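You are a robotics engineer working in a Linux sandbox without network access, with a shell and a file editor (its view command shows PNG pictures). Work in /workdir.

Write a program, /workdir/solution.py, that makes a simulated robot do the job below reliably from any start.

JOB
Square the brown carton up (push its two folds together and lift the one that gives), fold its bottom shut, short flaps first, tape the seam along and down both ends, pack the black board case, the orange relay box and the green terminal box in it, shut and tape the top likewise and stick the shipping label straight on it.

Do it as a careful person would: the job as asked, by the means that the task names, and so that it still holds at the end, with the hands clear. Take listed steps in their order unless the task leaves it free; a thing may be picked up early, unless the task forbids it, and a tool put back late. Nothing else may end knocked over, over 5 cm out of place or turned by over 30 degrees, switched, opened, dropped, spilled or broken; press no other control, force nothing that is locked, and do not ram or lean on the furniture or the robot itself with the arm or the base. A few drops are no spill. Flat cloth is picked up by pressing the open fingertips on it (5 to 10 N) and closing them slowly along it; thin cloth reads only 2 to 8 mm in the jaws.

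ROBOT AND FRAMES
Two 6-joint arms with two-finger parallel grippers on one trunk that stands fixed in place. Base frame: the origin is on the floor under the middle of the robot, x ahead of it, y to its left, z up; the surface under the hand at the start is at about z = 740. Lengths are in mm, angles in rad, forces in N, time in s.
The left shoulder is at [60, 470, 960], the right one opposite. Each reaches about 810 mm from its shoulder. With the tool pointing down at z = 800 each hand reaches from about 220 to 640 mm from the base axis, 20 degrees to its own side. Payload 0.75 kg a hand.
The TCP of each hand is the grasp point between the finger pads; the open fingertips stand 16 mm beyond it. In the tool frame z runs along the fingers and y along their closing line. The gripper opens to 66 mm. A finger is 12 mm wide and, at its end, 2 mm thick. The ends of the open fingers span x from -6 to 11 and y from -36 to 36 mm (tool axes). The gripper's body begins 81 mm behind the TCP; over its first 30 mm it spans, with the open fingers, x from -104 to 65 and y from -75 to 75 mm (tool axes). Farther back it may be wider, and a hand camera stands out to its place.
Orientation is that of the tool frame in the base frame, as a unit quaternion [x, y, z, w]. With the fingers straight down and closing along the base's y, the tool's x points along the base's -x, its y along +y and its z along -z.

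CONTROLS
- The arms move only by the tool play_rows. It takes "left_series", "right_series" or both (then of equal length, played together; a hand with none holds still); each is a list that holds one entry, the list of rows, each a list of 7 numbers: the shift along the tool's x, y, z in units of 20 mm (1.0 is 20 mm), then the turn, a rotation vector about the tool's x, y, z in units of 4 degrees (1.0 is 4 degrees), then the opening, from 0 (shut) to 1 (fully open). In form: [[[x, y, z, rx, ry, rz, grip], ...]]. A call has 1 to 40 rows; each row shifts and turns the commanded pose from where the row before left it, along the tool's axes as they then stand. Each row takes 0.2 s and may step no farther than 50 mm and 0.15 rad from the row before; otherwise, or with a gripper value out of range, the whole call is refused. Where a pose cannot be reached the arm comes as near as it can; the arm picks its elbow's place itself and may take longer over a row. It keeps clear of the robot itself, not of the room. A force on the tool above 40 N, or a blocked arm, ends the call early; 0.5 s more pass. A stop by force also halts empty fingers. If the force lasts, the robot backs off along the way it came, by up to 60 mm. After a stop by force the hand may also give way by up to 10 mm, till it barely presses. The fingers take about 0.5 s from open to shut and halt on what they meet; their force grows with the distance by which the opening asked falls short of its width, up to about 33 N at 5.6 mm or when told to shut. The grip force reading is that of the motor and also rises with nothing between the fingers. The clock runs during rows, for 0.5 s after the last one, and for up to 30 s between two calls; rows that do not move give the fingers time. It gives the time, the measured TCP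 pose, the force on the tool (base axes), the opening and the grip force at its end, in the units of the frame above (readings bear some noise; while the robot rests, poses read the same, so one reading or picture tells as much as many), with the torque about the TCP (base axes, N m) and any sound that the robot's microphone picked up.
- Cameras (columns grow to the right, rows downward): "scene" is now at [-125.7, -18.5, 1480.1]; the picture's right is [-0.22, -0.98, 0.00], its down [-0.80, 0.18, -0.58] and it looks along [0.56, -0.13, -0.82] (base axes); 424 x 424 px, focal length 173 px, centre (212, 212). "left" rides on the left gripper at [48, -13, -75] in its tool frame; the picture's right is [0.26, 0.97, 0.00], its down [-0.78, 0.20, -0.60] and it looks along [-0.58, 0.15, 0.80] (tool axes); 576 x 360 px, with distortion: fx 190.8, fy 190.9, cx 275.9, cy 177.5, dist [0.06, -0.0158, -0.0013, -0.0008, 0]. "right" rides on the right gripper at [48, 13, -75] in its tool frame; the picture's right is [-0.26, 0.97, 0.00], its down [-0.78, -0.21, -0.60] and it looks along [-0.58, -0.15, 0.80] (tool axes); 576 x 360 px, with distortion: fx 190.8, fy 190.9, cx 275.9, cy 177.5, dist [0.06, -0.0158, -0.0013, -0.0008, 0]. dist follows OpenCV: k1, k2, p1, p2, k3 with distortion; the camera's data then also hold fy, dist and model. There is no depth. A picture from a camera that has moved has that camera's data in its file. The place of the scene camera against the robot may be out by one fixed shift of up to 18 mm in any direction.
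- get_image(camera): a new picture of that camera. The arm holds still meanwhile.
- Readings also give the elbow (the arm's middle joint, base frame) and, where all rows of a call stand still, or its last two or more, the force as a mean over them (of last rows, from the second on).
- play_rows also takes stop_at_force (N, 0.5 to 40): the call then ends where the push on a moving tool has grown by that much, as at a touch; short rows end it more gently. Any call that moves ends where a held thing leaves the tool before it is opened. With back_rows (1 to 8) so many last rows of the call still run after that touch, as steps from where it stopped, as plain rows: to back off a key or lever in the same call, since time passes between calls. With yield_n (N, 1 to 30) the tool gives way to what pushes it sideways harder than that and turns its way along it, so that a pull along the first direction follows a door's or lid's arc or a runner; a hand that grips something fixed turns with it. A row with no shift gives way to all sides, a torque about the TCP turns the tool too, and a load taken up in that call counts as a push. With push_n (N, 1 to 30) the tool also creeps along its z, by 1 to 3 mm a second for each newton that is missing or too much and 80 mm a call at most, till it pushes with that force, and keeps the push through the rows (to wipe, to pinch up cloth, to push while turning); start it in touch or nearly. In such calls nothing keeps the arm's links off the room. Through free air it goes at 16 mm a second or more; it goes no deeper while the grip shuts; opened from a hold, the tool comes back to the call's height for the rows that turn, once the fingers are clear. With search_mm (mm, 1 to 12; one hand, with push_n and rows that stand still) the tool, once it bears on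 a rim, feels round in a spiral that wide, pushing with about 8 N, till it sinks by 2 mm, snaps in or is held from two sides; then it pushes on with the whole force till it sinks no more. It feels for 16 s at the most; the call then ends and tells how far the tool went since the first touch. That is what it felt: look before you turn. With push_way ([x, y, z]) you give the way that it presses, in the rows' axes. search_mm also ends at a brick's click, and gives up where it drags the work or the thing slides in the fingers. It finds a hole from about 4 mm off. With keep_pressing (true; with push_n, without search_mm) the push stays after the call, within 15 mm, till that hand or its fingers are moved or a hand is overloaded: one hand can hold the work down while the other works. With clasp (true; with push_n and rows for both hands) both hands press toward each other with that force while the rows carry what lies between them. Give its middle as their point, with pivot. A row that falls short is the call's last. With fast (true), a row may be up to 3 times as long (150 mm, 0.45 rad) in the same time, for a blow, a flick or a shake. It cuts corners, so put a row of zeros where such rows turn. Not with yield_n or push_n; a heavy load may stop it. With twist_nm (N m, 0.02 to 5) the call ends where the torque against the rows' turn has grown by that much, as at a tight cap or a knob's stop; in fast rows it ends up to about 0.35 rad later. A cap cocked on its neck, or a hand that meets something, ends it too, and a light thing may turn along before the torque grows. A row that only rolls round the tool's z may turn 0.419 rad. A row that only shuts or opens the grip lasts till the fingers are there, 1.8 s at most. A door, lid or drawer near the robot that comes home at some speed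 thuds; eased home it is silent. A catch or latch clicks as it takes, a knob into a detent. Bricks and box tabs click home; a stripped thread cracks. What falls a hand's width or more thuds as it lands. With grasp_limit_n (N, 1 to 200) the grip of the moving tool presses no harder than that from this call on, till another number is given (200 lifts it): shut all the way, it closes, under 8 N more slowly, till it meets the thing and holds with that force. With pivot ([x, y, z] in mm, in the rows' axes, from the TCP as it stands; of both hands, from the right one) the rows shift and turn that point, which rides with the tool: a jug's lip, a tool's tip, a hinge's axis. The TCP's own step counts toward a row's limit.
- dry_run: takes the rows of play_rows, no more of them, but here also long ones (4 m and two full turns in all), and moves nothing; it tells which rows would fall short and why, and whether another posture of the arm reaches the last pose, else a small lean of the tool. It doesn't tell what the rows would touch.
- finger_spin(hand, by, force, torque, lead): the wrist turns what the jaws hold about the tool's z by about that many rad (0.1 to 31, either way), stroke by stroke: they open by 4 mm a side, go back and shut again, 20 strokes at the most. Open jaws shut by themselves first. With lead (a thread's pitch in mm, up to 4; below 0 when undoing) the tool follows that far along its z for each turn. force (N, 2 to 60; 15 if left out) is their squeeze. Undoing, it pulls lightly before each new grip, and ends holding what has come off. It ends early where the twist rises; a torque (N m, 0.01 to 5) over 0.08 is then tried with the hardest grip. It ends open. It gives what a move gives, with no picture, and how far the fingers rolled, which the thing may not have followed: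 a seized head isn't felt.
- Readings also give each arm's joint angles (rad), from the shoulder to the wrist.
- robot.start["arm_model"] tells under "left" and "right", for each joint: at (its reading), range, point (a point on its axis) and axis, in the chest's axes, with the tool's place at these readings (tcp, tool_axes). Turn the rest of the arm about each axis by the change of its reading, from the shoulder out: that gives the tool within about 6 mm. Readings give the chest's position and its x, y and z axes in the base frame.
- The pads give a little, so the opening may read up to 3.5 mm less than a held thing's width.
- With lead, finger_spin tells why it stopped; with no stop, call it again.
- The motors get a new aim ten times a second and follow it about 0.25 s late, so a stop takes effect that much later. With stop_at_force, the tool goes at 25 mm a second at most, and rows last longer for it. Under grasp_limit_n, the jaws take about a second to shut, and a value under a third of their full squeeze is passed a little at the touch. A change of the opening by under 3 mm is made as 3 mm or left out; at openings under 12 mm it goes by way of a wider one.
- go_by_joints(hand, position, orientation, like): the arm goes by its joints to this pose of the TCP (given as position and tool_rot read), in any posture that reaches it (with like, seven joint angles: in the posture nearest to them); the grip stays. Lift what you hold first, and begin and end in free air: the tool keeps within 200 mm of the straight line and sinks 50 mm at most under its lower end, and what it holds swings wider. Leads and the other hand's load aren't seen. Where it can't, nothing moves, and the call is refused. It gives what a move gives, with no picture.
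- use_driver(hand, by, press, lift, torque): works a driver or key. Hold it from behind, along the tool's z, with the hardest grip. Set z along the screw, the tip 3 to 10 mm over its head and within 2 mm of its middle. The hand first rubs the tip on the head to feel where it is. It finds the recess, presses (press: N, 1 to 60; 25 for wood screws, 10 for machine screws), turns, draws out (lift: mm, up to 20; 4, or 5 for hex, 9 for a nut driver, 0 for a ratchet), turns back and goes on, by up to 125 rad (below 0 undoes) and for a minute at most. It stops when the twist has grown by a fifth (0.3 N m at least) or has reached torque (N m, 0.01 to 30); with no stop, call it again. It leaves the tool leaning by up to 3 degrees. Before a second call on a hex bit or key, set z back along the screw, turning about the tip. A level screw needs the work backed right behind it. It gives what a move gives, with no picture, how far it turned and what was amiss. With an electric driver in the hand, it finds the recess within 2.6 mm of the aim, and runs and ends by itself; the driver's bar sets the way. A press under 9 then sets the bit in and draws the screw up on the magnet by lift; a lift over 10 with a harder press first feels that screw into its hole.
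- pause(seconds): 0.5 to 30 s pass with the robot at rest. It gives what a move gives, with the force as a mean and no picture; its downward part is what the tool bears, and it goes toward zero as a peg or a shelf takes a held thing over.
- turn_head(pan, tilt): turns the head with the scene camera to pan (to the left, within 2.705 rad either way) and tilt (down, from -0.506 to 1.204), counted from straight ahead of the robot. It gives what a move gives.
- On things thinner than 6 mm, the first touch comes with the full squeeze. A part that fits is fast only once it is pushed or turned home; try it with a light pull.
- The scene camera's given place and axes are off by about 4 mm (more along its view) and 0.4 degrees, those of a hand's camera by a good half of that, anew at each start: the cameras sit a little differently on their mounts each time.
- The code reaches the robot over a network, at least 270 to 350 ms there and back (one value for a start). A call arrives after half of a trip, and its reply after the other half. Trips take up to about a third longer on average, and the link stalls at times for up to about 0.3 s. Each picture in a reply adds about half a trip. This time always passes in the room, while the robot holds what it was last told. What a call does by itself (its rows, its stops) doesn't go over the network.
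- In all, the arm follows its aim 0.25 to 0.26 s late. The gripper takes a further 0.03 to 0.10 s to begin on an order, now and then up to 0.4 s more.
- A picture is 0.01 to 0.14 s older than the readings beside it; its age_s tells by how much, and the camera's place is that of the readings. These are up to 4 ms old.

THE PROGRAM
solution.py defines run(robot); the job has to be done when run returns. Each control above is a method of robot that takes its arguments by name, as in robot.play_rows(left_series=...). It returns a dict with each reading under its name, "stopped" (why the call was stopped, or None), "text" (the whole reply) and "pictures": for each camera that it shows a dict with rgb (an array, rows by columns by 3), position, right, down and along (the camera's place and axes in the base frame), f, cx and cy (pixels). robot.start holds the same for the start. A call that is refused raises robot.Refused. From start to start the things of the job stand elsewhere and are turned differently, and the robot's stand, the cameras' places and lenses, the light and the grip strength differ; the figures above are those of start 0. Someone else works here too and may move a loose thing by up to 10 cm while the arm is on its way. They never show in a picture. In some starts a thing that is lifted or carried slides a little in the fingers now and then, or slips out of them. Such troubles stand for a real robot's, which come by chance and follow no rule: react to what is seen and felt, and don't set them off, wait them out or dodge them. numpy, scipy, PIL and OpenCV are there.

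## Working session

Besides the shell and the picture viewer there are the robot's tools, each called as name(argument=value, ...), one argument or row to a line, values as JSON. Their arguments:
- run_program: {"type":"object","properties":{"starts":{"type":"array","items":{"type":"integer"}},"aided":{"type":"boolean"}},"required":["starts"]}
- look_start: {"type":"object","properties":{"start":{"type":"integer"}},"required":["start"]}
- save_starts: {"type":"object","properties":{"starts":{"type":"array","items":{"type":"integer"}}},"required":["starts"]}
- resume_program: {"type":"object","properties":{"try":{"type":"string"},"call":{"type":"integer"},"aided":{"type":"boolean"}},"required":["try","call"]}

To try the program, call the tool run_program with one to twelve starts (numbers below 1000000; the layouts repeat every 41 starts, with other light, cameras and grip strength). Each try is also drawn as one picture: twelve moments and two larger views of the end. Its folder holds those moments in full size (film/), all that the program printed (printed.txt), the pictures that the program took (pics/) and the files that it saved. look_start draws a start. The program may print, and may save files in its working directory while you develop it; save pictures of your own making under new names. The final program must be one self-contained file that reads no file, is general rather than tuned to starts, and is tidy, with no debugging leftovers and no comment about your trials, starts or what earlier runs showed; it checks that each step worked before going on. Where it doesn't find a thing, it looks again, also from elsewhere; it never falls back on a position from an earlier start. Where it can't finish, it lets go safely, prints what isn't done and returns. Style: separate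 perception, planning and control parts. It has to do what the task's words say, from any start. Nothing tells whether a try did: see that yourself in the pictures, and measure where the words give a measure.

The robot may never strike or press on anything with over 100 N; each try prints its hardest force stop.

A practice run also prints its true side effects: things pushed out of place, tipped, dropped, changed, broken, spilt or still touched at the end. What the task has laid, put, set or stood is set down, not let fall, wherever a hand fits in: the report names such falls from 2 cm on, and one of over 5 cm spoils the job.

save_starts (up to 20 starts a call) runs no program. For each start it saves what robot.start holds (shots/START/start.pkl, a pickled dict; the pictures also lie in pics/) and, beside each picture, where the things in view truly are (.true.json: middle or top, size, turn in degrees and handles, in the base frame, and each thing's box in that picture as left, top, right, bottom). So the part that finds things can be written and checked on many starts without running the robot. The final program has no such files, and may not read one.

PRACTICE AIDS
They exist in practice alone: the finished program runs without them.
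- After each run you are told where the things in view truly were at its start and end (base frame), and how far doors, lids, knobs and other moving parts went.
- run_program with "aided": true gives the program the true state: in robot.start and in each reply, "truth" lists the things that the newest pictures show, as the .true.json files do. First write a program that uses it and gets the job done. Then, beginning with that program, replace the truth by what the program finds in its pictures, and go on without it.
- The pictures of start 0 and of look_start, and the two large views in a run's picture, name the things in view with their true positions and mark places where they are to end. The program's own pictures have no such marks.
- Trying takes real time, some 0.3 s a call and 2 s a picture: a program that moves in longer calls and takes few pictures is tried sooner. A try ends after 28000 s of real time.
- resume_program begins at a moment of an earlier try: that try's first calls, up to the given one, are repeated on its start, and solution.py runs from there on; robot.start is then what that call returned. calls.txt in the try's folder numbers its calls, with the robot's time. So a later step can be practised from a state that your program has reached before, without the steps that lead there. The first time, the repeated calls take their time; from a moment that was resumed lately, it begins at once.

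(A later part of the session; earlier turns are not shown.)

```bash
cd /workdir && cat src/vision.py src/see.py src/things.py
```

```text
# ---------------------------------------------------------------- perception: cameras, outlines and patterns
# For each paint: its colour; the mix of channels that is high on it; the least of that inside and the most outside;
# and how bright what lies outside has to be for an edge to count.
PAINTS = {"card": ((150, 120, 80), (1, 0, -1), 15, 8, 60), "orange": ((190, 105, 30), (1, 0, -1), 40, 20, 45),
          "green": ((35, 125, 60), (-1, 2, -1), 45, 45, 45), "blue": ((30, 80, 140), (0, -2, 2), 36, 38, 0),
          "tape": ((190, 115, 35), (1, 0, -1), 50, 80, 0),
          "black": ((30, 32, 36), (-0.3, -0.4, -0.3), -100, -55, 0), "white": ((225, 225, 215), (0.3, 0.3, 0.4), 130, 200, 0),
          "print": ((205, 205, 185),), "hub": ((50, 95, 150),), "steel": ((90, 95, 100),), "roller": ((90, 60, 25),),
          "bench": ((132, 153, 164),)}
CORNERS = np.array(list(itertools.product((-1, 1), repeat=3)))
OPPONENTS = np.array([(0.25, 0.25, 0.25), (0.8, 0, -0.8), (-0.5, 1, -0.5)], np.float32).T


class View:
    """A picture and the camera that took it; hidden are blocks that may stand in its way."""

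    def __init__(self, picture, mount=Pose(), arm=None, gain=np.ones(3)):
        self.rgb = cv2.GaussianBlur(np.minimum(picture["rgb"] * gain, 255 * gain.min()).astype(np.float32), (0, 0), 0.7)
        self.focal = vec(picture["f"], picture.get("fy", picture["f"]))
        self.centre = vec(picture["cx"], picture["cy"])
        self.dist = np.array(picture.get("dist", np.zeros(5)), float)
        self.given = Pose(picture["position"], axes(picture["along"], x=np.array(picture["right"], float)))
        self.camera, self.pose, self.hidden = "scene", self.given @ mount, []
        if arm is not None:
            self.camera, self.q_read = arm.hand, arm.q_read
            self.on_tool = tool_pose(arm.hand, arm.q_read).inv() @ self.given
            self.pose = self.calibrated(arm.zero, mount)

    def coarse(self):
        """The view at half its size, in which the soft edges of what is near the lens are sharp."""
        view = copy.copy(self)
        view.rgb, view.focal, view.centre = cv2.pyrDown(self.rgb), self.focal / 2, self.centre / 2
        return view

    def calibrated(self, zero, mount):
        if self.camera == "scene":
            return self.given @ mount
        return tool_pose(self.camera, self.q_read + zero) @ self.on_tool @ mount

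    def project(self, points, pose=None):
        pose = pose or self.pose
        c = (points - pose.p) @ pose.R
        depth = np.maximum(c[..., 2], 1e-3)
        x, y = c[..., 0] / depth, c[..., 1] / depth
        k1, k2, p1, p2, k3 = self.dist
        r2 = np.minimum(x * x + y * y, 4.2)
        gain = 1 + r2 * (k1 + r2 * (k2 + r2 * k3))
        bent = np.stack([x * gain + 2 * p1 * x * y + p2 * (r2 + 2 * x * x),
                         y * gain + p1 * (r2 + 2 * y * y) + 2 * p2 * x * y], -1)
        return np.clip(self.centre + self.focal * bent, -1e4, 1e4)

    def sample(self, uv):
        """The colours at rows of pixels; black outside the picture."""
        uv = uv.astype(np.float32)
        return cv2.remap(self.rgb, uv[..., 0], uv[..., 1], cv2.INTER_LINEAR)

    def colours(self, points):
        """The colours at these points, and which of them can be seen."""
        rgb = self.sample(self.project(points)[None])[0]
        return rgb, (rgb.max(1) > 35) & ~self.hides(points)

    def hides(self, points):
        return rays_hit(self.hidden, self.pose.p, points.reshape(-1, 3), 1).reshape(points.shape[:-1])

    def from_above(self, height, low, high, scale):
        """The picture as a map of the bench, right for what lies at that height; and each cell's place."""
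        x, y = np.meshgrid(np.arange(low[0], high[0], scale), np.arange(low[1], high[1], scale), indexing="ij")
        places = np.stack([x, y, np.full_like(x, height)], -1)
        return self.sample(self.project(places)), places


def rays_hit(blocks, eye, points, limit=np.inf):
    """Whether the rays from the eye through the points meet a block (pose, half size); limit 1 is at the point."""
    hit = np.zeros(len(points), bool)
    for pose, half in blocks:
        origin, way = (eye - pose.p) @ pose.R, (points - eye) @ pose.R
        way[np.abs(way) < 1e-9] = 1e-9
        a, b = (-half - 1e-3 - origin) / way, (half + 1e-3 - origin) / way
        enter, leave = np.maximum.reduce(list(np.minimum(a, b).T)), np.minimum.reduce(list(np.maximum(a, b).T))
        hit |= (enter < leave) & (enter < limit) & (leave > 0)
    return hit


class Outline:
    """Points on the outline of the blocks of one paint as an eye sees it, each tied to its block."""

    def __init__(self, painted, paint, eye, hidden, spacing):
        self.paint, blocks, found = paint, painted[paint], [np.zeros((0, 14))]
        for index, (pose, half) in enumerate(blocks):
            origin = (eye - pose.p) @ pose.R
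            for a, side_b, side_c in itertools.product(range(3), (-1, 1), (-1, 1)):
                b, c = (a + 1) % 3, (a + 2) % 3
                sees_b, sees_c = side_b * origin[b] > half[b], side_c * origin[c] > half[c]
                if half[a] < spacing / 2 or sees_b == sees_c:
                    continue
                count = int(2 * half[a] / spacing)
                local = np.zeros((count, 3))
                local[:, a] = half[a] * ((2 * np.arange(count) + 1) / count - 1)
                local[:, b], local[:, c] = side_b * half[b], side_c * half[c]
                out = np.cross(np.eye(3)[a], local - origin)
                out *= (np.sign(side_b * out[:, b] + side_c * out[:, c]) / np.linalg.norm(out, axis=1))[:, None]
                shown = c if sees_b else b
                rim = 2 * half[shown] * np.abs(out[:, shown]) * (half[shown] < 2)
                found.append(np.column_stack([np.full(count, index), local, pose @ local, out @ pose.R.T,
                                              np.tile(pose.R[:, a], (count, 1)), rim]))
        found = np.vstack(found)
        points, out = found[:, 4:7], found[:, 7:10]
        distance = np.linalg.norm(points - eye, axis=1)[:, None]
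        before = hidden + [item for other in painted if other != paint for item in painted[other]]
        found = found[~(rays_hit(blocks, eye, points + 0.3 * out) | rays_hit(blocks, eye, points + 0.02 * distance * out)
                        | rays_hit(before, eye, points, 0.97))]
        self.index, self.local, self.points = found[:, 0].astype(int), found[:, 1:4], found[:, 4:7]
        self.out, self.along = found[:, 7:10], found[:, 10:13]
        self.rim = found[:, 13]                # how broad a board's cut edge shows beside the point

    def moved(self, painted):
        blocks = painted[self.paint]
        R, p = np.array([pose.R for pose, _ in blocks]), np.array([pose.p for pose, _ in blocks])
        return np.einsum("nij,nj->ni", R[self.index], self.local) + p[self.index]


def find_edges(view, pose, outline, reach):
    """Near each outline point, the place where its paint ends: pixels, normals, which were found and which in view."""
    _, mix, inside, outside, lit = PAINTS[outline.paint]
    uv = view.project(outline.points, pose)
    tangent = view.project(outline.points + 0.5 * outline.along, pose) - uv
    normal = tangent[:, ::-1] * vec(-1, 1) / (np.linalg.norm(tangent, axis=1)[:, None] + 1e-9)
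    normal *= np.sign(((view.project(outline.points + 0.5 * outline.out, pose) - uv) * normal).sum(1))[:, None]
    steps = np.arange(-reach - 3, reach + 3.01, 0.5)
    line = uv[:, None] + normal[:, None] * steps[None, :, None]
    rgb = view.sample(line)
    framed = ((line > 1) & (line < vec(*view.rgb.shape[1::-1]) - 2)).all(2)
    ink, value = np.where(framed, rgb @ vec(*mix), np.nan), rgb.mean(2)
    fall = np.nan_to_num(ink[:, :-4] - ink[:, 4:], nan=-1)
    fall[:, :4] = fall[:, -4:] = -1
    n, i = np.arange(len(uv)), np.clip(fall.argmax(1), 1, fall.shape[1] - 4)
    before, peak, after = fall[n, i - 1], fall[n, i], fall[n, i + 1]
    offset = steps[i + 2] + 0.25 * (before - after) / np.minimum(before - 2 * peak + after, -1e-6)
    inner, outer = np.maximum(i - 3, 0), i + 7
    in_view = framed[:, len(steps) // 2] & ((outline.points - pose.p) @ pose.R[:, 2] > 20)
    found = (in_view & (peak > 12) & (before > 0) & (after > 0) & (ink[n, inner] > inside) & (ink[n, outer] < outside)
             & (value[n, outer] >= lit))
    return uv + normal * offset[:, None], normal, found, in_view


def fit_outline(views, model, guess, spread, reaches=(12, 8, 5, 3), cameras=None, spacing=6.0):
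    """Fit model(parameters) -> painted blocks to the edges in the views; spread is how far each may be off the guess.

    Gives the parameters and, for each view, how many outline points agree and how many are in view."""
    cameras = cameras or (lambda _: [view.pose for view in views])
    guess, spread, x = np.array(guess, float), np.array(spread, float), np.zeros(len(guess))
    for reach in reaches:
        painted, matches = model(guess + x * spread), []
        for number, (view, pose) in enumerate(zip(views, cameras(guess + x * spread))):
            for paint in (paint for paint in painted if len(PAINTS[paint]) > 1):
                outline = Outline(painted, paint, pose.p, view.hidden, spacing)
                if len(outline.points):
                    pixels = reach if view.camera != "scene" else max(2, reach / 3)
                    uv, normal, found, in_view = find_edges(view, pose, outline, pixels)
                    per_mm = view.focal[0] / np.linalg.norm(outline.points - pose.p, axis=1)
                    matches.append((number, outline, uv, normal, found / (1 + 2 * per_mm * outline.rim), in_view, per_mm))

        def misses(x):
            painted, poses = model(guess + x * spread), cameras(guess + x * spread)
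            return [((views[number].project(outline.moved(painted), poses[number]) - uv) * normal).sum(1) * weight
                    for number, outline, uv, normal, weight, *_ in matches] + [np.zeros(1)]

        scale = reach / 6
        for _ in range(3):
            miss = np.concatenate(misses(x))
            slopes = np.column_stack([np.concatenate(misses(x + 1e-3 * e)) - miss for e in np.eye(len(x))]) / 1e-3
            trust = 1 / (1 + (miss / scale) ** 2) / (1 + scale) ** 2
            information = slopes.T @ (trust[:, None] * slopes) + np.eye(len(x))
            x = x - np.linalg.solve(information, slopes.T @ (trust * miss) + x)
    counts = np.zeros((len(views), 2), int)
    for miss, (number, *_, weight, in_view, per_mm) in zip(misses(x), matches):
        counts[number] += ((np.abs(miss) < np.maximum(1.5, 2.2 * per_mm) * weight) & (weight > 0)).sum(), in_view.sum()
    return guess + x * spread, counts


def draw_pattern(painted, eye, centre, scale):
    """The blocks as a map at the centre's height shows them to the eye, on a strip of bench; and where that is drawn."""
    spots = {paint: [eye[:2] + ((corners - eye) * ((centre[2] - eye[2]) / (corners[:, 2:] - eye[2])))[:, :2] - centre[:2]
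                     for pose, half in blocks for corners in [pose @ (CORNERS * half)]] for paint, blocks in painted.items()}
    half = (np.abs(np.vstack(sum(spots.values(), []))).max(0) / scale).astype(int) + 5
    canvas = np.zeros((*(3 * (2 * half + 1)), 4), np.float32)
    canvas[..., :3] = PAINTS["bench"][0]
    for paint, hulls in spots.items():
        for spot in hulls:
            cells = np.round(16 * (3 * (spot / scale + half) + 1))[:, ::-1].astype(np.int32)
            cv2.fillConvexPoly(canvas, cv2.convexHull(cells), (*PAINTS[paint][0], 1), shift=4)
    canvas = cv2.GaussianBlur(cv2.resize(canvas, None, fx=1 / 3, fy=1 / 3, interpolation=cv2.INTER_AREA), (0, 0), 4 / scale)
    return canvas[..., :3] @ OPPONENTS, cv2.dilate(np.float32(canvas[..., 3] > 0.3), np.ones((7, 7))), half


def match_pattern(view, model, height, middle, spread, turns, scale):
    """The place, within spread of the middle, and the turn at which model(x, y, turn) is likest to the view; and how like."""
    patterns = [draw_pattern(model(*middle, turn), view.pose.p, vec(*middle, height), scale) for turn in turns]
    border = np.max([half for *_, half in patterns], axis=0)
    cells = border + np.ceil(spread / scale).astype(int)
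    image, places = view.from_above(height, middle - scale * cells, middle + scale * (cells + 0.5), scale)
    image[view.hides(places) | (image.max(2) == 0)] = PAINTS["bench"][0]
    image = image @ OPPONENTS
    best = (None, -1.0)
    for turn, (pattern, mask, half) in zip(turns, patterns):
        (top, left), (bottom, right) = border - half, image.shape[:2] - border + half
        likeness = cv2.matchTemplate(image[top:bottom, left:right], pattern, cv2.TM_CCOEFF_NORMED, mask=mask)
        likeness[~(np.abs(likeness) <= 1)] = 0
        _, peak, _, (column, row) = cv2.minMaxLoc(likeness)
        if peak > best[1]:
            best = (np.r_[middle + scale * (vec(row, column) - cells + border), turn], peak)
    return best


def search(view, model, height, middle, spread, turns):
    """Where the view shows model(x, y, turn), within spread of the middle, and how like it that is (1 at the most)."""
    place, _ = match_pattern(view, model, height, middle, spread, turns, 5.0)
    place, _ = match_pattern(view, model, height, place[:2], vec(60, 60), turns, 5.0)
    place, _ = match_pattern(view, model, height, place[:2], vec(18, 18), place[2] + np.arange(-12, 13, 4), 3.0)
    return match_pattern(view, model, height, place[:2], vec(6, 6), place[2] + np.arange(-4, 4.1, 1), 2.0)
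# ---------------------------------------------------------------- perception: the things on the bench
ZERO_SPREAD = np.radians(vec(2, 2, 2, 4, 3, 3))
MOUNT_SPREAD = vec(2.3, 2.3, 4, 0.25, 0.25, 0.25)
HEAD_SPREAD = vec(11, 11, 12, 0.4, 0.4, 0.4)
WHOLE_BENCH = vec(485, -180), vec(235, 570)    # its middle and half its size
BENCH_PARTS = [(vec(485, y), vec(235, 150)) for y in (240, -40, -320, -600)]
NEARBY = vec(130, 130)


def small_pose(x):
    return Pose(x[:3], from_rotvec(np.radians(x[3:])))


def agreement(counts, least=20):
    """The share of an outline that the views bear out."""
    agree, in_view = counts.sum(0)
    return agree / max(in_view, least)


def calibrate(views, carton):
    """From views of the flat carton: each camera's joint zeros and mount, the carton, and how well each view agrees."""
    def parts(p):
        return {"left": (p[3:9], small_pose(p[9:15])), "right": (p[15:21], small_pose(p[21:27])), "scene": (None, small_pose(p[27:]))}

    def cameras(p):
        found = parts(p)
        return [view.calibrated(*found[view.camera]) for view in views]

    spread = np.r_[15, 15, 3, ZERO_SPREAD, MOUNT_SPREAD, ZERO_SPREAD, MOUNT_SPREAD, HEAD_SPREAD]
    p, counts = fit_outline(views, lambda p: carton.but(place=p[:3]).painted(), np.r_[carton.place, np.zeros(30)], spread,
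                            (36, 28, 20, 14, 10, 6, 4, 3), cameras)
    for view, pose in zip(views, cameras(p)):
        view.pose = pose
    return parts(p), carton.but(place=p[:3]), counts[:, 0] / np.maximum(counts[:, 1], 30)


def white_balance(views, flat):
    """The gains with which one camera shows the bench round the flat carton in its known colour."""
    ring = np.vstack([lattice((-130, 280, 20), (-155, 155, 2), (0, 0, 1)), lattice((-140, 290, 2), (-130, 130, 14), (0, 0, 1))])
    rgb, seen = (np.concatenate(part) for part in zip(*(view.colours(resting(*flat.place) @ ring) for view in views)))
    return PAINTS["bench"][0] / np.median(rgb[seen & (rgb[:, 2] > rgb[:, 0])], axis=0)


def other_way_round(flat):
    return flat.but(place=np.r_[(resting(*flat.place) @ (WIDTH * X))[:2], wrap(flat.place[2] + 180)])


def slot_darkness(views, flat):
    """How much darker than the card the views are where the flat carton's slots ought to be."""
    slot = lattice((WIDTH - LENGTH / 2, 0, 1), (60, 115, 12), (12, 0, 1))
    slots, ratios = np.vstack([slot, slot * vec(1, -1, 1)]), [1.0]
    for view in views:
        rgb, seen = zip(*(view.colours(resting(*flat.place) @ (slots + offset * X)) for offset in (-16, 16, -3, -1, 1, 3)))
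        value = np.mean(rgb, axis=2)
        ratios += list((value[2:].min(0) / (value[:2].min(0) + 1))[seen[0] & seen[1]])
    return 1 - np.median(ratios)


def search_carton(view, carton, middle, spread, turns):
    place, likeness = search(view, lambda *p: carton.but(place=p).painted(), carton.pose.p[2], middle, spread, turns)
    return carton.but(place=place), likeness


def fit_carton(views, carton, give=5.0):
    """The carton as the views show it near where it is thought to be, its corner within give degrees; and their agreement."""
    def changed(p):
        return carton.but(place=p[:3], angle=p[3], upper=tuple(p[4:]))

    flaps = np.where((np.array(carton.upper) > 80) | (carton.stance == LYING), 0.1, 6)
    p, counts = fit_outline(views, lambda p: changed(p).painted(), np.r_[carton.place, carton.angle, carton.upper],
                            np.r_[12, 12, 4, give, flaps], (30, 20, 12, 7, 4, 3))
    return changed(p), agreement(counts, 60)


def search_thing(view, shape, middle, spread):
    place, likeness = search(view, lambda *p: shape.painted(resting(*p)), BENCH + 0.8 * shape.size[2], middle, spread,
                             np.arange(0, shape.period, 12.0))
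    return resting(*place), likeness


def fit_thing(views, shape, pose):
    """A thing that lies level, as the views show it near that pose; and their agreement."""
    p, counts = fit_outline(views, lambda p: shape.painted(pose @ Pose((*p[:2], 0), rot(Z, p[2]))), np.zeros(3), vec(5, 5, 4),
                            (20, 14, 9, 6, 4, 3), spacing=4.0)
    return pose @ Pose((*p[:2], 0), rot(Z, p[2])), agreement(counts)


def fit_gun_grip(views, tool, grip):
    """The tool's pose on the gun that it holds; the gun mostly pivots about the closing line. And the views' agreement."""
    last = grip.inv() @ GUN_GRIP
    guess = np.r_[last.p, np.degrees(rotvec(last.R))] * vec(1, 0, 1, 0, 1, 0)
    p, counts = fit_outline(views, lambda p: GUN.painted(tool @ small_pose(p) @ GUN_GRIP.inv()), guess, vec(5, 1, 4, 2, 7, 1),
                            (24, 16, 10, 6, 4, 3), spacing=4.0)
    return GUN_GRIP @ small_pose(p).inv(), agreement(counts)


def share_of(views, points, paint):
    """The share of those points in sight that have the colour of tape, of card or of print; NaN if few are in sight."""
    rgb, seen = (np.concatenate(part) for part in zip(*(view.colours(points) for view in views)))
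    blueness = (rgb[seen, 2] + 1) / (rgb[seen, 0] + 1)
    low, high = {"tape": (0, 0.36), "card": (0.3, 0.75), "print": (0.75, 1.12)}[paint]
    return np.mean((blueness > low) & (blueness < high)) if seen.sum() > len(points) / 4 else np.nan


def tape_spots(carton):
    """Points that the tape has to cover: on the seam, on the left end and on the right end."""
    down = lattice((LENGTH / 2 + BOARD, 0, 1), (-8, 8, 3), (-42, -14, 6))
    return [carton.top @ points for points in (lattice((-100, 100, 21), (-8, 8, 3), (0, 0, 1)), down * vec(-1, 1, 1), down)]


class BenchMap:
    """The bench top as a view shows it round the things on it, given as points, and the leaflet that stands at its back."""
    LOW, HIGH, CELL = vec(100, -1000), vec(900, 550), 5.0

    def __init__(self, view, things):
        rgb, places = view.from_above(BENCH, self.LOW, self.HIGH, self.CELL)
        value = rgb.sum(2) + 1
        tint = (rgb[..., 2] - rgb[..., 0]) / value
        covered = rays_hit([(pose, half + 14) for pose, half in view.hidden], view.pose.p, places.reshape(-1, 3)).reshape(tint.shape)
        x, y = places[..., 0], places[..., 1]
        middle = ~covered & (np.abs(x - 450) < 130) & (np.abs(y + 250) < 420) & (tint > 0.03)
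        bare = (np.abs(tint - np.median(tint[middle])) < 0.042) & (value > 0.5 * np.median(value[middle]))
        other = cv2.morphologyEx(np.uint8(~bare & ~covered), cv2.MORPH_OPEN, np.ones((9, 15))) > 0
        back = other & (x > 520) & (y > -480) & (y < 60)
        foot = x[back].min() if back.any() else self.HIGH[0]
        side = y[back & (x < foot + 70)].max() if back.any() else 0
        self.leaflet = Pose((foot, side - 230, BENCH), rot(Y, 27)) @ Pose((100, 0, 120)), vec(100, 230, 180)
        _, patches = cv2.connectedComponents(cv2.morphologyEx(np.uint8(bare & ~covered), cv2.MORPH_OPEN, np.ones((5, 5))))
        top = places[np.isin(patches, patches[middle & (patches > 0)])]
        self.near, self.left = np.percentile(top[:, 0], 0.5) - 5, max(top[:, 1].max() + 5, things[:, 1].max() - 10)

    def free(self, points):
        """How far each point lies within the bench's near and left edges."""
        return np.minimum(points[:, 0] - self.near, self.left - points[:, 1])


class World:
    """What is known of the bench: the carton, the things that rest on it and the things in the hands."""

    def __init__(self):
        self.carton, self.map = None, None
        self.places = {}                       # a shape's pose
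        self.loads = {}                        # for a hand: a shape and the tool's pose on it

    def blocks(self, *without):
        blocks = [] if self.carton is None or Carton in without else self.carton.blocks()
        return blocks + [item for shape, pose in self.places.items() if shape not in without for item in placed(pose, shape.hull)]

    def load(self, hand, tool, *without):
        """The blocks of what a hand holds when its tool is there."""
        shape, grip = self.loads.get(hand, (None, None))
        return [] if shape is None or shape in without else placed(tool @ grip.inv(), shape.hull)
# ---------------------------------------------------------------- models: the other things
def block(low, high):
    """A block is the pose of its middle and half its size."""
    low, high = np.array(low, float), np.array(high, float)
    return Pose((low + high) / 2), (high - low) / 2


def disc(x, y, radius, low, high, count):
    """Blocks that together make an upright cylinder."""
    half = vec(radius, radius * np.tan(np.pi / 2 / count), (high - low) / 2)
    return [(Pose((x, y, (low + high) / 2), rot(Z, 180 * k / count)), half) for k in range(count)]


def placed(pose, blocks):
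    return [(pose @ place, half) for place, half in blocks]


def lattice(*ranges):
    return np.array(list(itertools.product(*(np.linspace(*r) for r in ranges))))


def points_on(blocks, spacing=40):
    return np.vstack([pose @ lattice(*((-h, h, int(2 * h / spacing) + 2) for h in half)) for pose, half in blocks])


class Shape:
    """A rigid thing: a few blocks that hold it, and its blocks by their paint. Its origin lies on the bench when it rests."""

    def __init__(self, name, period, hull, **parts):
        self.name, self.period, self.hull, self.parts = name, period, hull, parts
        self.size = np.ptp(points_on(hull), axis=0)

    def painted(self, pose):
        return {paint: placed(pose, blocks) for paint, blocks in self.parts.items()}


def small_box(name, paint, *size):
    half = vec(*size) / 2
    body = [(Pose(half[2] * Z), half)]
    return Shape(name, 180, body, **{paint: body}, print=[(Pose(size[2] * Z), half * vec(0.86, 0.78, 0))])


BOXES = (small_box("black board case", "black", 120, 54, 26), small_box("orange relay box", "orange", 82, 50, 34),
         small_box("green terminal box", "green", 72, 46, 30))
LABEL = Shape("shipping label", 180, [block((-57, -38, 0), (57, 38, 0))], white=[block((-57, -38, 0), (57, 38, 0))])
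LABEL_ON_FEEDER = Pose((-27, 0, 74.5))         # x runs from the label's free end into the feeder
FEEDER = Shape("label feeder", 360, [block((-59, -60, 0), (59, 60, 75)), block((-86, -38, 70), (-59, 38, 75))],
               black=[block((-51, -59, 0), (56, 59, 72))], white=placed(LABEL_ON_FEEDER, LABEL.hull))
GUN = Shape("tape gun", 360, [block((-152, -28, 12), (-20, -5, 45)), block((-35, -45, 0), (93, 64, 56)),
                              block((93, -63, 0), (154, 10, 56))],
            steel=[block((-35, -36, 0), (110, -15, 3)), block((95, -63, 0), (154, -30, 3))],
            tape=disc(39.4, 10.6, 53, 4.5, 53.5, 12), hub=disc(39.4, 10.6, 35, 54, 55, 4), roller=disc(141, -50, 13, 4.5, 53.5, 2),
            blue=[(Pose((-85, -16.4, 28.5)), vec(65, 11, 16) - cut) for cut in ((1, 3, 0), (1, 0, 3))])
ROLLER = vec(141, -50, 29)                     # the middle of the gun's roller
GUN_GRIP = Pose((-55, -17, 20), axes(-Z, x=X))  # the tool's pose on the gun
```

```bash
cd /workdir && cat src/hands.py src/carton.py src/dev.py; cat v/dsl.py
```

```text
# ---------------------------------------------------------------- control: moving through the room
LOW_THINGS = block((200, -1500, 600), (1100, 600, BENCH + 60))          # what may lie on the bench unseen
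FAR_THINGS = block((600, -1500, 600), (1100, 600, BENCH + 270))         # and stand at its back


class Hands:
    """Takes the arms through plans, and through free air to where those begin."""

    def __init__(self, rig, world):
        self.rig, self.world, self.arms = rig, world, rig.arms

    def obstacles(self, hand):
        other = self.arms["left" if hand == "right" else "right"]
        return (FURNITURE + [LOW_THINGS, self.world.map.leaflet if self.world.map else FAR_THINGS] + self.world.blocks()
                + arm_blocks(other.hand, other.goal, other.gap) + self.world.load(other.hand, other.target))

    def travel(self, hand, q, margin=25, rest=0):
        arm, blocks = self.arms[hand], self.obstacles(hand)
        skin = np.vstack([hand_points(arm.gap)] + [points_on([item]) for item in self.world.load(hand, Pose())])
        if arm.goal[4] * q[4] < 0:
            self.rig.swing(hand, find_route(hand, arm.goal, hub(arm.goal), skin, blocks, margin))
            self.rig.jump(hand, hub(q))
        self.rig.swing(hand, find_route(hand, arm.goal, q, skin, blocks, margin), rest)

    def park(self, *hands):
        for arm in map(self.arms.get, hands):
            if not np.allclose(arm.goal, PARK, atol=0.1):
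                self.travel(arm.hand, PARK, 40)
            if not arm.exact:
                self.rig.jump(arm.hand, PARK + 0.05 * np.eye(6)[4])

    def approach(self, plan, hands=HANDS):
        """Bring the hands to where a plan begins, in postures that last through it."""
        hands = [hand for hand in hands if course(plan[:1], hand)]
        for hand in hands:
            (path, room), opening = follow_plan(hand, plan), course(plan, hand)[0][1]
            if room <= 0:
                raise Trouble(f"the {hand} arm cannot reach all the way")
            if hand not in self.world.loads and opening != self.arms[hand].opening:
                self.rig.move(**{hand: opening})
            self.travel(hand, path[0])
        self.rig.settle(*hands)

    def perform(self, plan):
        for stage in plan:
            self.rig.move(**stage)

    def run(self, plan):
        self.approach(plan)
        self.perform(plan[1:])

    def point_camera(self, hand, points, eye):
        """Show some points to a free hand's camera, from near that eye; whether that can be done."""
        q = viewpoint(hand, self.arms[hand].goal, points, eye, self.obstacles(hand))
        if q is not None:
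            self.rig.move(**{hand: OPEN})
            self.travel(hand, q, rest=1)
        return q is not None

    def back_off(self, hand, mm=60):
        """Stop pushing, open the fingers a little if they hold something, and draw the hand back."""
        arm = self.arms[hand]
        if arm.gap > arm.opening + 1:
            self.rig.move(**{hand: (arm.gap + 27, NO_PUSH)}, rest=1)
        self.world.loads.pop(hand, None)
        ways = ([arm.target.backed(15 * share), arm.target.backed(mm * share).shifted(mm * (1 - share) * Z)] for share in (1, 0.5, 0))
        way, _ = choose(ways, lambda way: joint_room(solve_arm(hand, way[-1], arm.goal)), 0.02)
        self.rig.move(**{hand: [(way[0], NO_PUSH), way[1]]}, pace=10)
# ---------------------------------------------------------------- models: the carton
BENCH = 740.0                                  # height of the bench top
LENGTH, WIDTH, HEIGHT, BOARD, FLAP = 220.0, 150.0, 96.0, 3.2, 76.0
SUNK = 3.6                                     # a short flap's crease lies that much below a long flap's
FRONT, RIGHT, BACK, LEFT = range(4)
LYING, BOTTOM_UP, UPRIGHT = 0.0, HEIGHT / 2 + FLAP, (HEIGHT + BOARD) / 2       # standing, its middle is that high
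OPEN_FLAPS, SHUT_FLAPS = (0.0,) * 4, (90.0,) * 4
WALL_AXES = np.column_stack([-X, Z, Y])


def resting(x, y, turn):
    return Pose((x, y, BENCH), rot(Z, turn))


def place_of(pose):
    """x, y and turn of a pose."""
    return vec(*pose.p[:2], np.degrees(np.arctan2(pose.R[1, 0], pose.R[0, 0])))


@dataclasses.dataclass
class Carton:
    """The carton. Its pose lies in its middle: x to the right wall, y to the back wall, z to the upper flaps.

    Lying, it rests on its front wall, whose middle is the place, and its bottom flaps are the upper ones.
    angle is that of the front left corner. A flap's angle is 0 when open and 90 when shut."""
    place: np.ndarray
    stance: float = LYING
    angle: float = 2.0
    upper: tuple = OPEN_FLAPS

    def __post_init__(self):
        self.pose = resting(*self.place) @ Pose(self.stance * Z)
        if self.stance == LYING:
            self.pose = self.pose @ Pose(BOARD * Z, rot(X, 90)) @ Pose(WIDTH / 2 * rot(Z, self.angle)[:, 0])
        self.top = self.pose @ Pose(UPRIGHT * Z)

    def but(self, **changes):
        return dataclasses.replace(self, **changes)

    def wall(self, side):
        """The middle of a wall: x along its creases, y to its upper flap, z inward."""
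        middle = WIDTH / 2 * rot(Z, self.angle)[:, 0] if side in (FRONT, BACK) else LENGTH / 2 * X
        heading = 180 * (side // 2) + self.angle * (side % 2)
        return self.pose @ Pose(middle if side in (RIGHT, BACK) else -middle, rot(Z, heading) @ WALL_AXES) @ Pose(-BOARD / 2 * Z)

    def flap(self, side, fold, end=1):
        """The middle of the crease of an upper flap (end 1) or a lower one (-1), with the wall's axes folded along."""
        return self.wall(side) @ Pose(end * (HEIGHT / 2 - SUNK * (side % 2)) * Y, rot(X, end * fold))

    def blocks(self):
        """The twelve panels: wall, upper flap and lower flap of each side."""
        blocks = []
        for side, span in enumerate((LENGTH, WIDTH) * 2):
            blocks.append((self.wall(side), vec(span / 2, HEIGHT / 2 - SUNK * (side % 2), BOARD / 2)))
            for end, fold in ((1, self.upper[side]), (-1, 90 * (self.stance == UPRIGHT))):
                blocks.append((self.flap(side, fold, end) @ Pose(end * FLAP / 2 * Y), vec(span / 2 - 3, FLAP / 2, BOARD / 2)))
        return blocks

    def painted(self):
        return {"card": self.blocks()}
# ---------------------------------------------------------------- dev only
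import pickle, glob, os, io, time, traceback, builtins
np.set_printoptions(precision=1,suppress=True,linewidth=200)
SHAPES={s.name:s for s in THINGS+(LABEL,)}
TRUE_NAME={GUN:'blue tape gun'}
class _P(pickle.Pickler):
    def persistent_id(s,o):
        if isinstance(o,Shape): return ('shape',o.name)
        if isinstance(o,type) and o.__name__ in ('Pose','Carton','Arm','BenchMap','Layout','World'): return ('class',o.__name__)
class _U(pickle.Unpickler):
    def persistent_load(s,k): return SHAPES[k[1]] if k[0]=='shape' else globals()[k[1]]
def dumps(o): f=io.BytesIO(); _P(f,4).dump(o); return f.getvalue()
def loads(b): return _U(io.BytesIO(b)).load()
def snapshot(job,full=True):
    rest={k:v for k,v in job.__dict__.items() if k not in ('rig','eyes','hands','world','left','right') and not callable(v) and (full or k!='layout')}
    return dumps(({h:a.__dict__ for h,a in job.rig.arms.items()},job.rig.mounts,job.world,rest))
def restore(job,b):
    arms,job.rig.mounts,world,rest=loads(b)
    for h in HANDS: job.rig.arms[h].__dict__.update(arms[h])
    job.world.__dict__.update(world.__dict__); job.__dict__.update(rest)
    if job.layout: job.layout.world=job.world
def run_dir(run):
    ds=glob.glob('/workdir/runs/*'); num=lambda d:int(os.path.basename(d).split('_')[0])
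    if '_' in run and not run.startswith('_'): a,b=run.split('_'); return [d for d in ds if num(d)==int(a) and d.endswith('_start'+b.replace('start',''))][0]
    if run.startswith('_'): ds=[d for d in ds if d.endswith('_start'+run[1:])]
    elif run!='last': ds=[d for d in ds if num(d)==int(run)]
    return max(ds,key=num)
def records(run,upto=10**9):
    """all records of a run, with those of the runs it was resumed from"""
    f=open(run_dir(run)+'/calls.pkl','rb')
    try:
        while 1:
            r=pickle.load(f)
            if r[0]=='parent': yield from records(r[2],min(upto,r[1]))
            elif r[1]>upto: return
            else: yield r
    except (EOFError,pickle.UnpicklingError): pass
LOG=None
SNAP=lambda n,job:False
def log(*a): builtins.print(*a,file=LOG,flush=True)
I_=lambda v:'('+' '.join('%.0f'%x for x in v)+')'
class Tap:
    def __init__(s,robot,start,old={},n=0):
        s.robot,s.start,s.old,s.n=robot,start,old,n; s.Refused=robot.Refused if robot else RuntimeError
        s.out=open('calls.pkl','wb') if robot else open(os.devnull,'wb'); s.warned=False; s.reply=None
    def put(s,*r): pickle.dump(r,s.out); s.out.flush()
    def snap(s,cams=('scene','left','right')):
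        if s.robot is None or s.n+1 in s.old: return
        for c in cams: r=s.robot.get_image(camera=c); s.n+=1; s.put('call',s.n,'get_image',dict(camera=c,auto=True),r)
        log('!#%d auto pictures'%s.n)
    def __getattr__(s,name):
        def f(**kw):
            s.reply=None
            while s.n+1 in s.old and s.old[s.n+1][1].get('auto'): s.n+=1; s.put('call',s.n,*s.old[s.n])
            s.live=s.n+1 not in s.old
            if s.n+1 in s.old:
                n0,k0,r=s.old.pop(s.n+1) if s.robot else s.old[s.n+1]
                if n0!=name or k0.get('camera')!=kw.get('camera'): raise SystemExit('replay: call %d is %s, was %s'%(s.n+1,name,n0))
                for k in kw:
                    if not s.warned and k.endswith('series') and (k not in k0 or np.shape(kw[k])!=np.shape(k0[k]) or np.abs(np.array(kw[k])-k0[k]).max()>.02): log('! replay differs from call',s.n+1); s.warned=True
                kw=k0
            elif s.robot is None: raise SystemExit('end of record')
            else: r=getattr(s.robot,name)(**kw)
            s.n+=1; s.put('call',s.n,name,kw,r); s.reply=r
            return r
        return f
def true_carton(T,seen):
    A=[];B=[]
    for n,v in (('front bottom flap',-X),('front top flap',X),('back bottom flap',X),('back top flap',-X),('left wall',-Y),('back wall',-Y)):
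        n='brown carton '+n
        if n in seen: A.append(v); B.append(T[n]['axis'])
    if 'brown carton' not in seen or len(A)<2 or np.linalg.matrix_rank(A)<2: return None
    R=Rotation.align_vectors(B,A)[0].as_matrix(); th=T['brown carton left wall']['now']; F=Pose(vec(*T['brown carton']['centre'])+1.6*R[:,2],R)
    return F,Pose(F@vec(75*np.cos(np.radians(th)),0,75*np.sin(np.radians(th))),R),th
def instrument(job,tap):
    rig,eyes,W=job.rig,job.eyes,job.world; T={}; said={}; S=dict(seen=set(),t=0)
    def state():
        o=''
        for n in sorted(S['seen']):
            t=T[n]
            if 'now' in t and n not in('brown carton back wall','brown carton right wall') and abs(t['now']-said.get(n,0))>(1.5 if 'wall' in n else 3): said[n]=t['now']; o+=' '+''.join(w[0] for w in n.split()[2:-1]).upper()+('w=%.0f' if 'wall' in n else '=%.0f')%t['now']
            if 'now' not in t and 'centre' in t and 'yaw' in t:
                v=np.r_[t['centre'],t['yaw'],t.get('tilt',0)]
                if np.abs(v-said.get(n,0)).max()>2.5 and not (n=='blue tape gun' and 'right' in W.loads): o+=' |%s %s y%d t%s'%(n.split()[-1 if n[:2] in('br','sh','la') or 'gun' in n else 0],I_(t['centre']),t['yaw'],t.get('tilt')); said[n]=v
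        return o
    call0=rig.call
    def call(name,**kw):
        targets={h:a.target for h,a in rig.arms.items()}
        try: return call0(name,**kw)
        finally:
            r=tap.reply
            if r:
                for t in r.get('truth') or []: T[t['name']]=t
                S['seen']={t['name'] for t in r.get('truth') or []}; S['t']=r.get('time_s',S['t'])
                extra=[l for l in r['text'].split('\n') if not l.startswith(('time_s','left_','right_','chest','head','left joints','right joints','stops so far','stopped in'))] if name!='get_image' else []
                o='#%d'%tap.n+(' '+kw['camera'] if name=='get_image' else ' J' if name!='play_rows' else '')
                for h,a in rig.arms.items():
                    if h+'_series' in kw or kw.get('hand')==h:
                        m=a.pose; o+=' %s%s e%s%.0f'%(h[0].upper(),I_(m.p),I_(m.p-targets[h].p),m.gap(targets[h])[1])+(' F%s'%I_(r[h+'_wrist_force']) if a.push.any() or r['stopped'] else '')+(' g%.1f'%a.gap if a.gap>a.opening+.8 else '')
                log(('!' if extra or r['stopped'] else '')+o+state(),*[e[:160] for e in extra],(r['stopped'] or '')[:70])
                if name=='play_rows' and (r['stopped'] or len(next(iter(kw.values()))[0])<40 and any(h+'_series' in kw and a.pose.gap(targets[h])[0]>20 for h,a in rig.arms.items())) or SNAP(tap.n,job): tap.snap()
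    rig.call=call
    def told(name,args,r):
        if name in('carton','flat_carton','calibrate'):
            c=W.carton; o='' if c is None else '%s %s a%.0f %s'%({LYING:'ly',BOTTOM_UP:'bu',UPRIGHT:'up'}[c.stance],I_(c.place),c.angle,I_(c.upper)); t=true_carton(T,S['seen'])
            if t and c: F,B,th=t; o+=' err%s a%.0f'%(I_(np.r_[(c.pose.p-B.p),wrap(c.place[2]-place_of(B)[2])]),th)
            if name=='calibrate': o+=' '+' '.join(I_(10*np.degrees(a.zero)) for a in rig.arms.values())+I_(rig.mounts['scene'].p)
            return o
        if name in('thing','closely'):
            sh=[a for a in args if isinstance(a,Shape)][0]; p=W.places.get(sh); n=TRUE_NAME.get(sh,sh.name); o=sh.name.split()[0]
            if p: o+=I_(place_of(p))
            if p and n in S['seen']: d=place_of(p)-vec(*T[n]['centre'][:2],T[n]['yaw']+90*(sh is FEEDER)); d[2]=wrap(d[2],sh.period); o+=' err'+I_(d)
            return o
        if name=='gun_grip': d=r.inv()@GUN_GRIP; return I_(d.p)+I_(np.degrees(rotvec(d.R)))
        if name=='bench': return 'near %.0f left %.0f leaflet %s'%(W.map.near,W.map.left,I_(W.map.leaflet[0].p))
        return ' '.join(a for a in args if isinstance(a,str))
    scores=[]
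    def scored(name):
        g=globals()[name]; g=getattr(g,'plain',g)
        def w(*a,**k): r=g(*a,**k); scores.append('%s%.2f'%(name[0],r[1])); return r
        w.plain=g; globals()[name]=w
    for name in ('search','fit_carton','fit_thing','fit_gun_grip'): scored(name)
    def watch(name):
        g=getattr(eyes,name)
        def w(*a,**k):
            n0=tap.n; before=snapshot(job,False); t0=time.process_time(); scores.clear(); r=g(*a,**k)
            tap.put('eye',tap.n,name,n0,dumps(([x.camera if isinstance(x,View) else None if name=='calibrate' else x for x in a],k)),before,snapshot(job,False),bool(a) and isinstance(a[0],View))
            log('*%d %s'%(tap.n,name),told(name,a,r),'' if r is True or r is None or isinstance(r,Pose) else 'NO' if r is False or r is np.False_ else '' if r is np.True_ else np.round(r,2) if np.ndim(r)==0 and not isinstance(r,Carton) else '',*scores,'%.0fs'%(time.process_time()-t0) if time.process_time()-t0>2 else ''); return r
        setattr(eyes,name,w)
    for name in vars(Eyes):
        if name not in('seeing','views') and not name.startswith('_'): watch(name)
    def say(*a): log('!',*a)
    globals()['print']=say; job.T,job.S=(lambda:T),(lambda:S)
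    return S
def dev_run(robot,run=None,step=0,call=None,stop=None,tap=None):
    """run from the beginning of a step of an earlier try, replaying up to call"""
    global LOG
    LOG=open('log.txt','w') if robot else None
    state=None
    if run:
        old={}
        for r in records(run,call if call is not None else 10**9):
            if r[0]=='start': start=r[2]
            if r[0]=='step' and r[2]==step: n,state=r[1],r[3]; old={}; 
            if r[0]=='call' and state and (call is not None or robot is None): old[r[1]]=r[2:]
        tap=Tap(robot,start,old,n); tap.put('parent',n,run)
    else: tap=Tap(robot,robot.start); tap.put('start',0,robot.start)
    job=Job(tap); S=instrument(job,tap)
    if state: restore(job,state)
    steps=job.steps()
    def marked(i,what,f):
        first=[True]
        def w():
            if first: first.pop(); tap.put('step',tap.n,i,snapshot(job))
            log('@%d %s (#%d, %.0f s, cpu %.0f)'%(i,what,tap.n,S['t'],time.process_time()))
            if i==stop: raise SystemExit
            try: f()
            except Trouble:
                log('! at',' < '.join('%s:%d'%(x.name,x.lineno) for x in traceback.extract_tb(__import__('sys').exc_info()[2])[::-1] if x.name not in('w','call'))[:170]); raise
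            if i==1: log('* layout',*(I_(getattr(job.layout,k)) for k in('flat','work','pack')))
        return what,w
    job.steps=lambda:[marked(i,*s) for i,s in enumerate(steps)][step:]
    try: globals().get('experiment',Job.run)(job)
    except SystemExit as e: log('! exit',e)
    except Exception: log('!',traceback.format_exc()); raise
    log('@end (#%d, %.0f s, cpu %.0f)'%(tap.n,S['t'],time.process_time()))
    return job
exec(open('/workdir/v/lib.py').read())
DS=loads(open('/tmp/ds.pkl','rb').read())
def V(d):
    v=View.__new__(View); v.__dict__.update(d['view']); v.rgb=v.rgb.astype(np.float32); return v
def err(d,pose):
    if d['true'] is None: return np.full(3,np.nan)
    e=place_of(pose)-d['true'][0]; e[2]=wrap(e[2],d['shape'].period); return e
GAINS=pickle.load(open('/tmp/gains.pkl','rb')); V0=V
def V(d):
    v=V0(d); g=GAINS[d['run'],v.camera]; v.rgb=np.minimum(v.rgb*g,255*g.min()).astype(np.float32); return v
```

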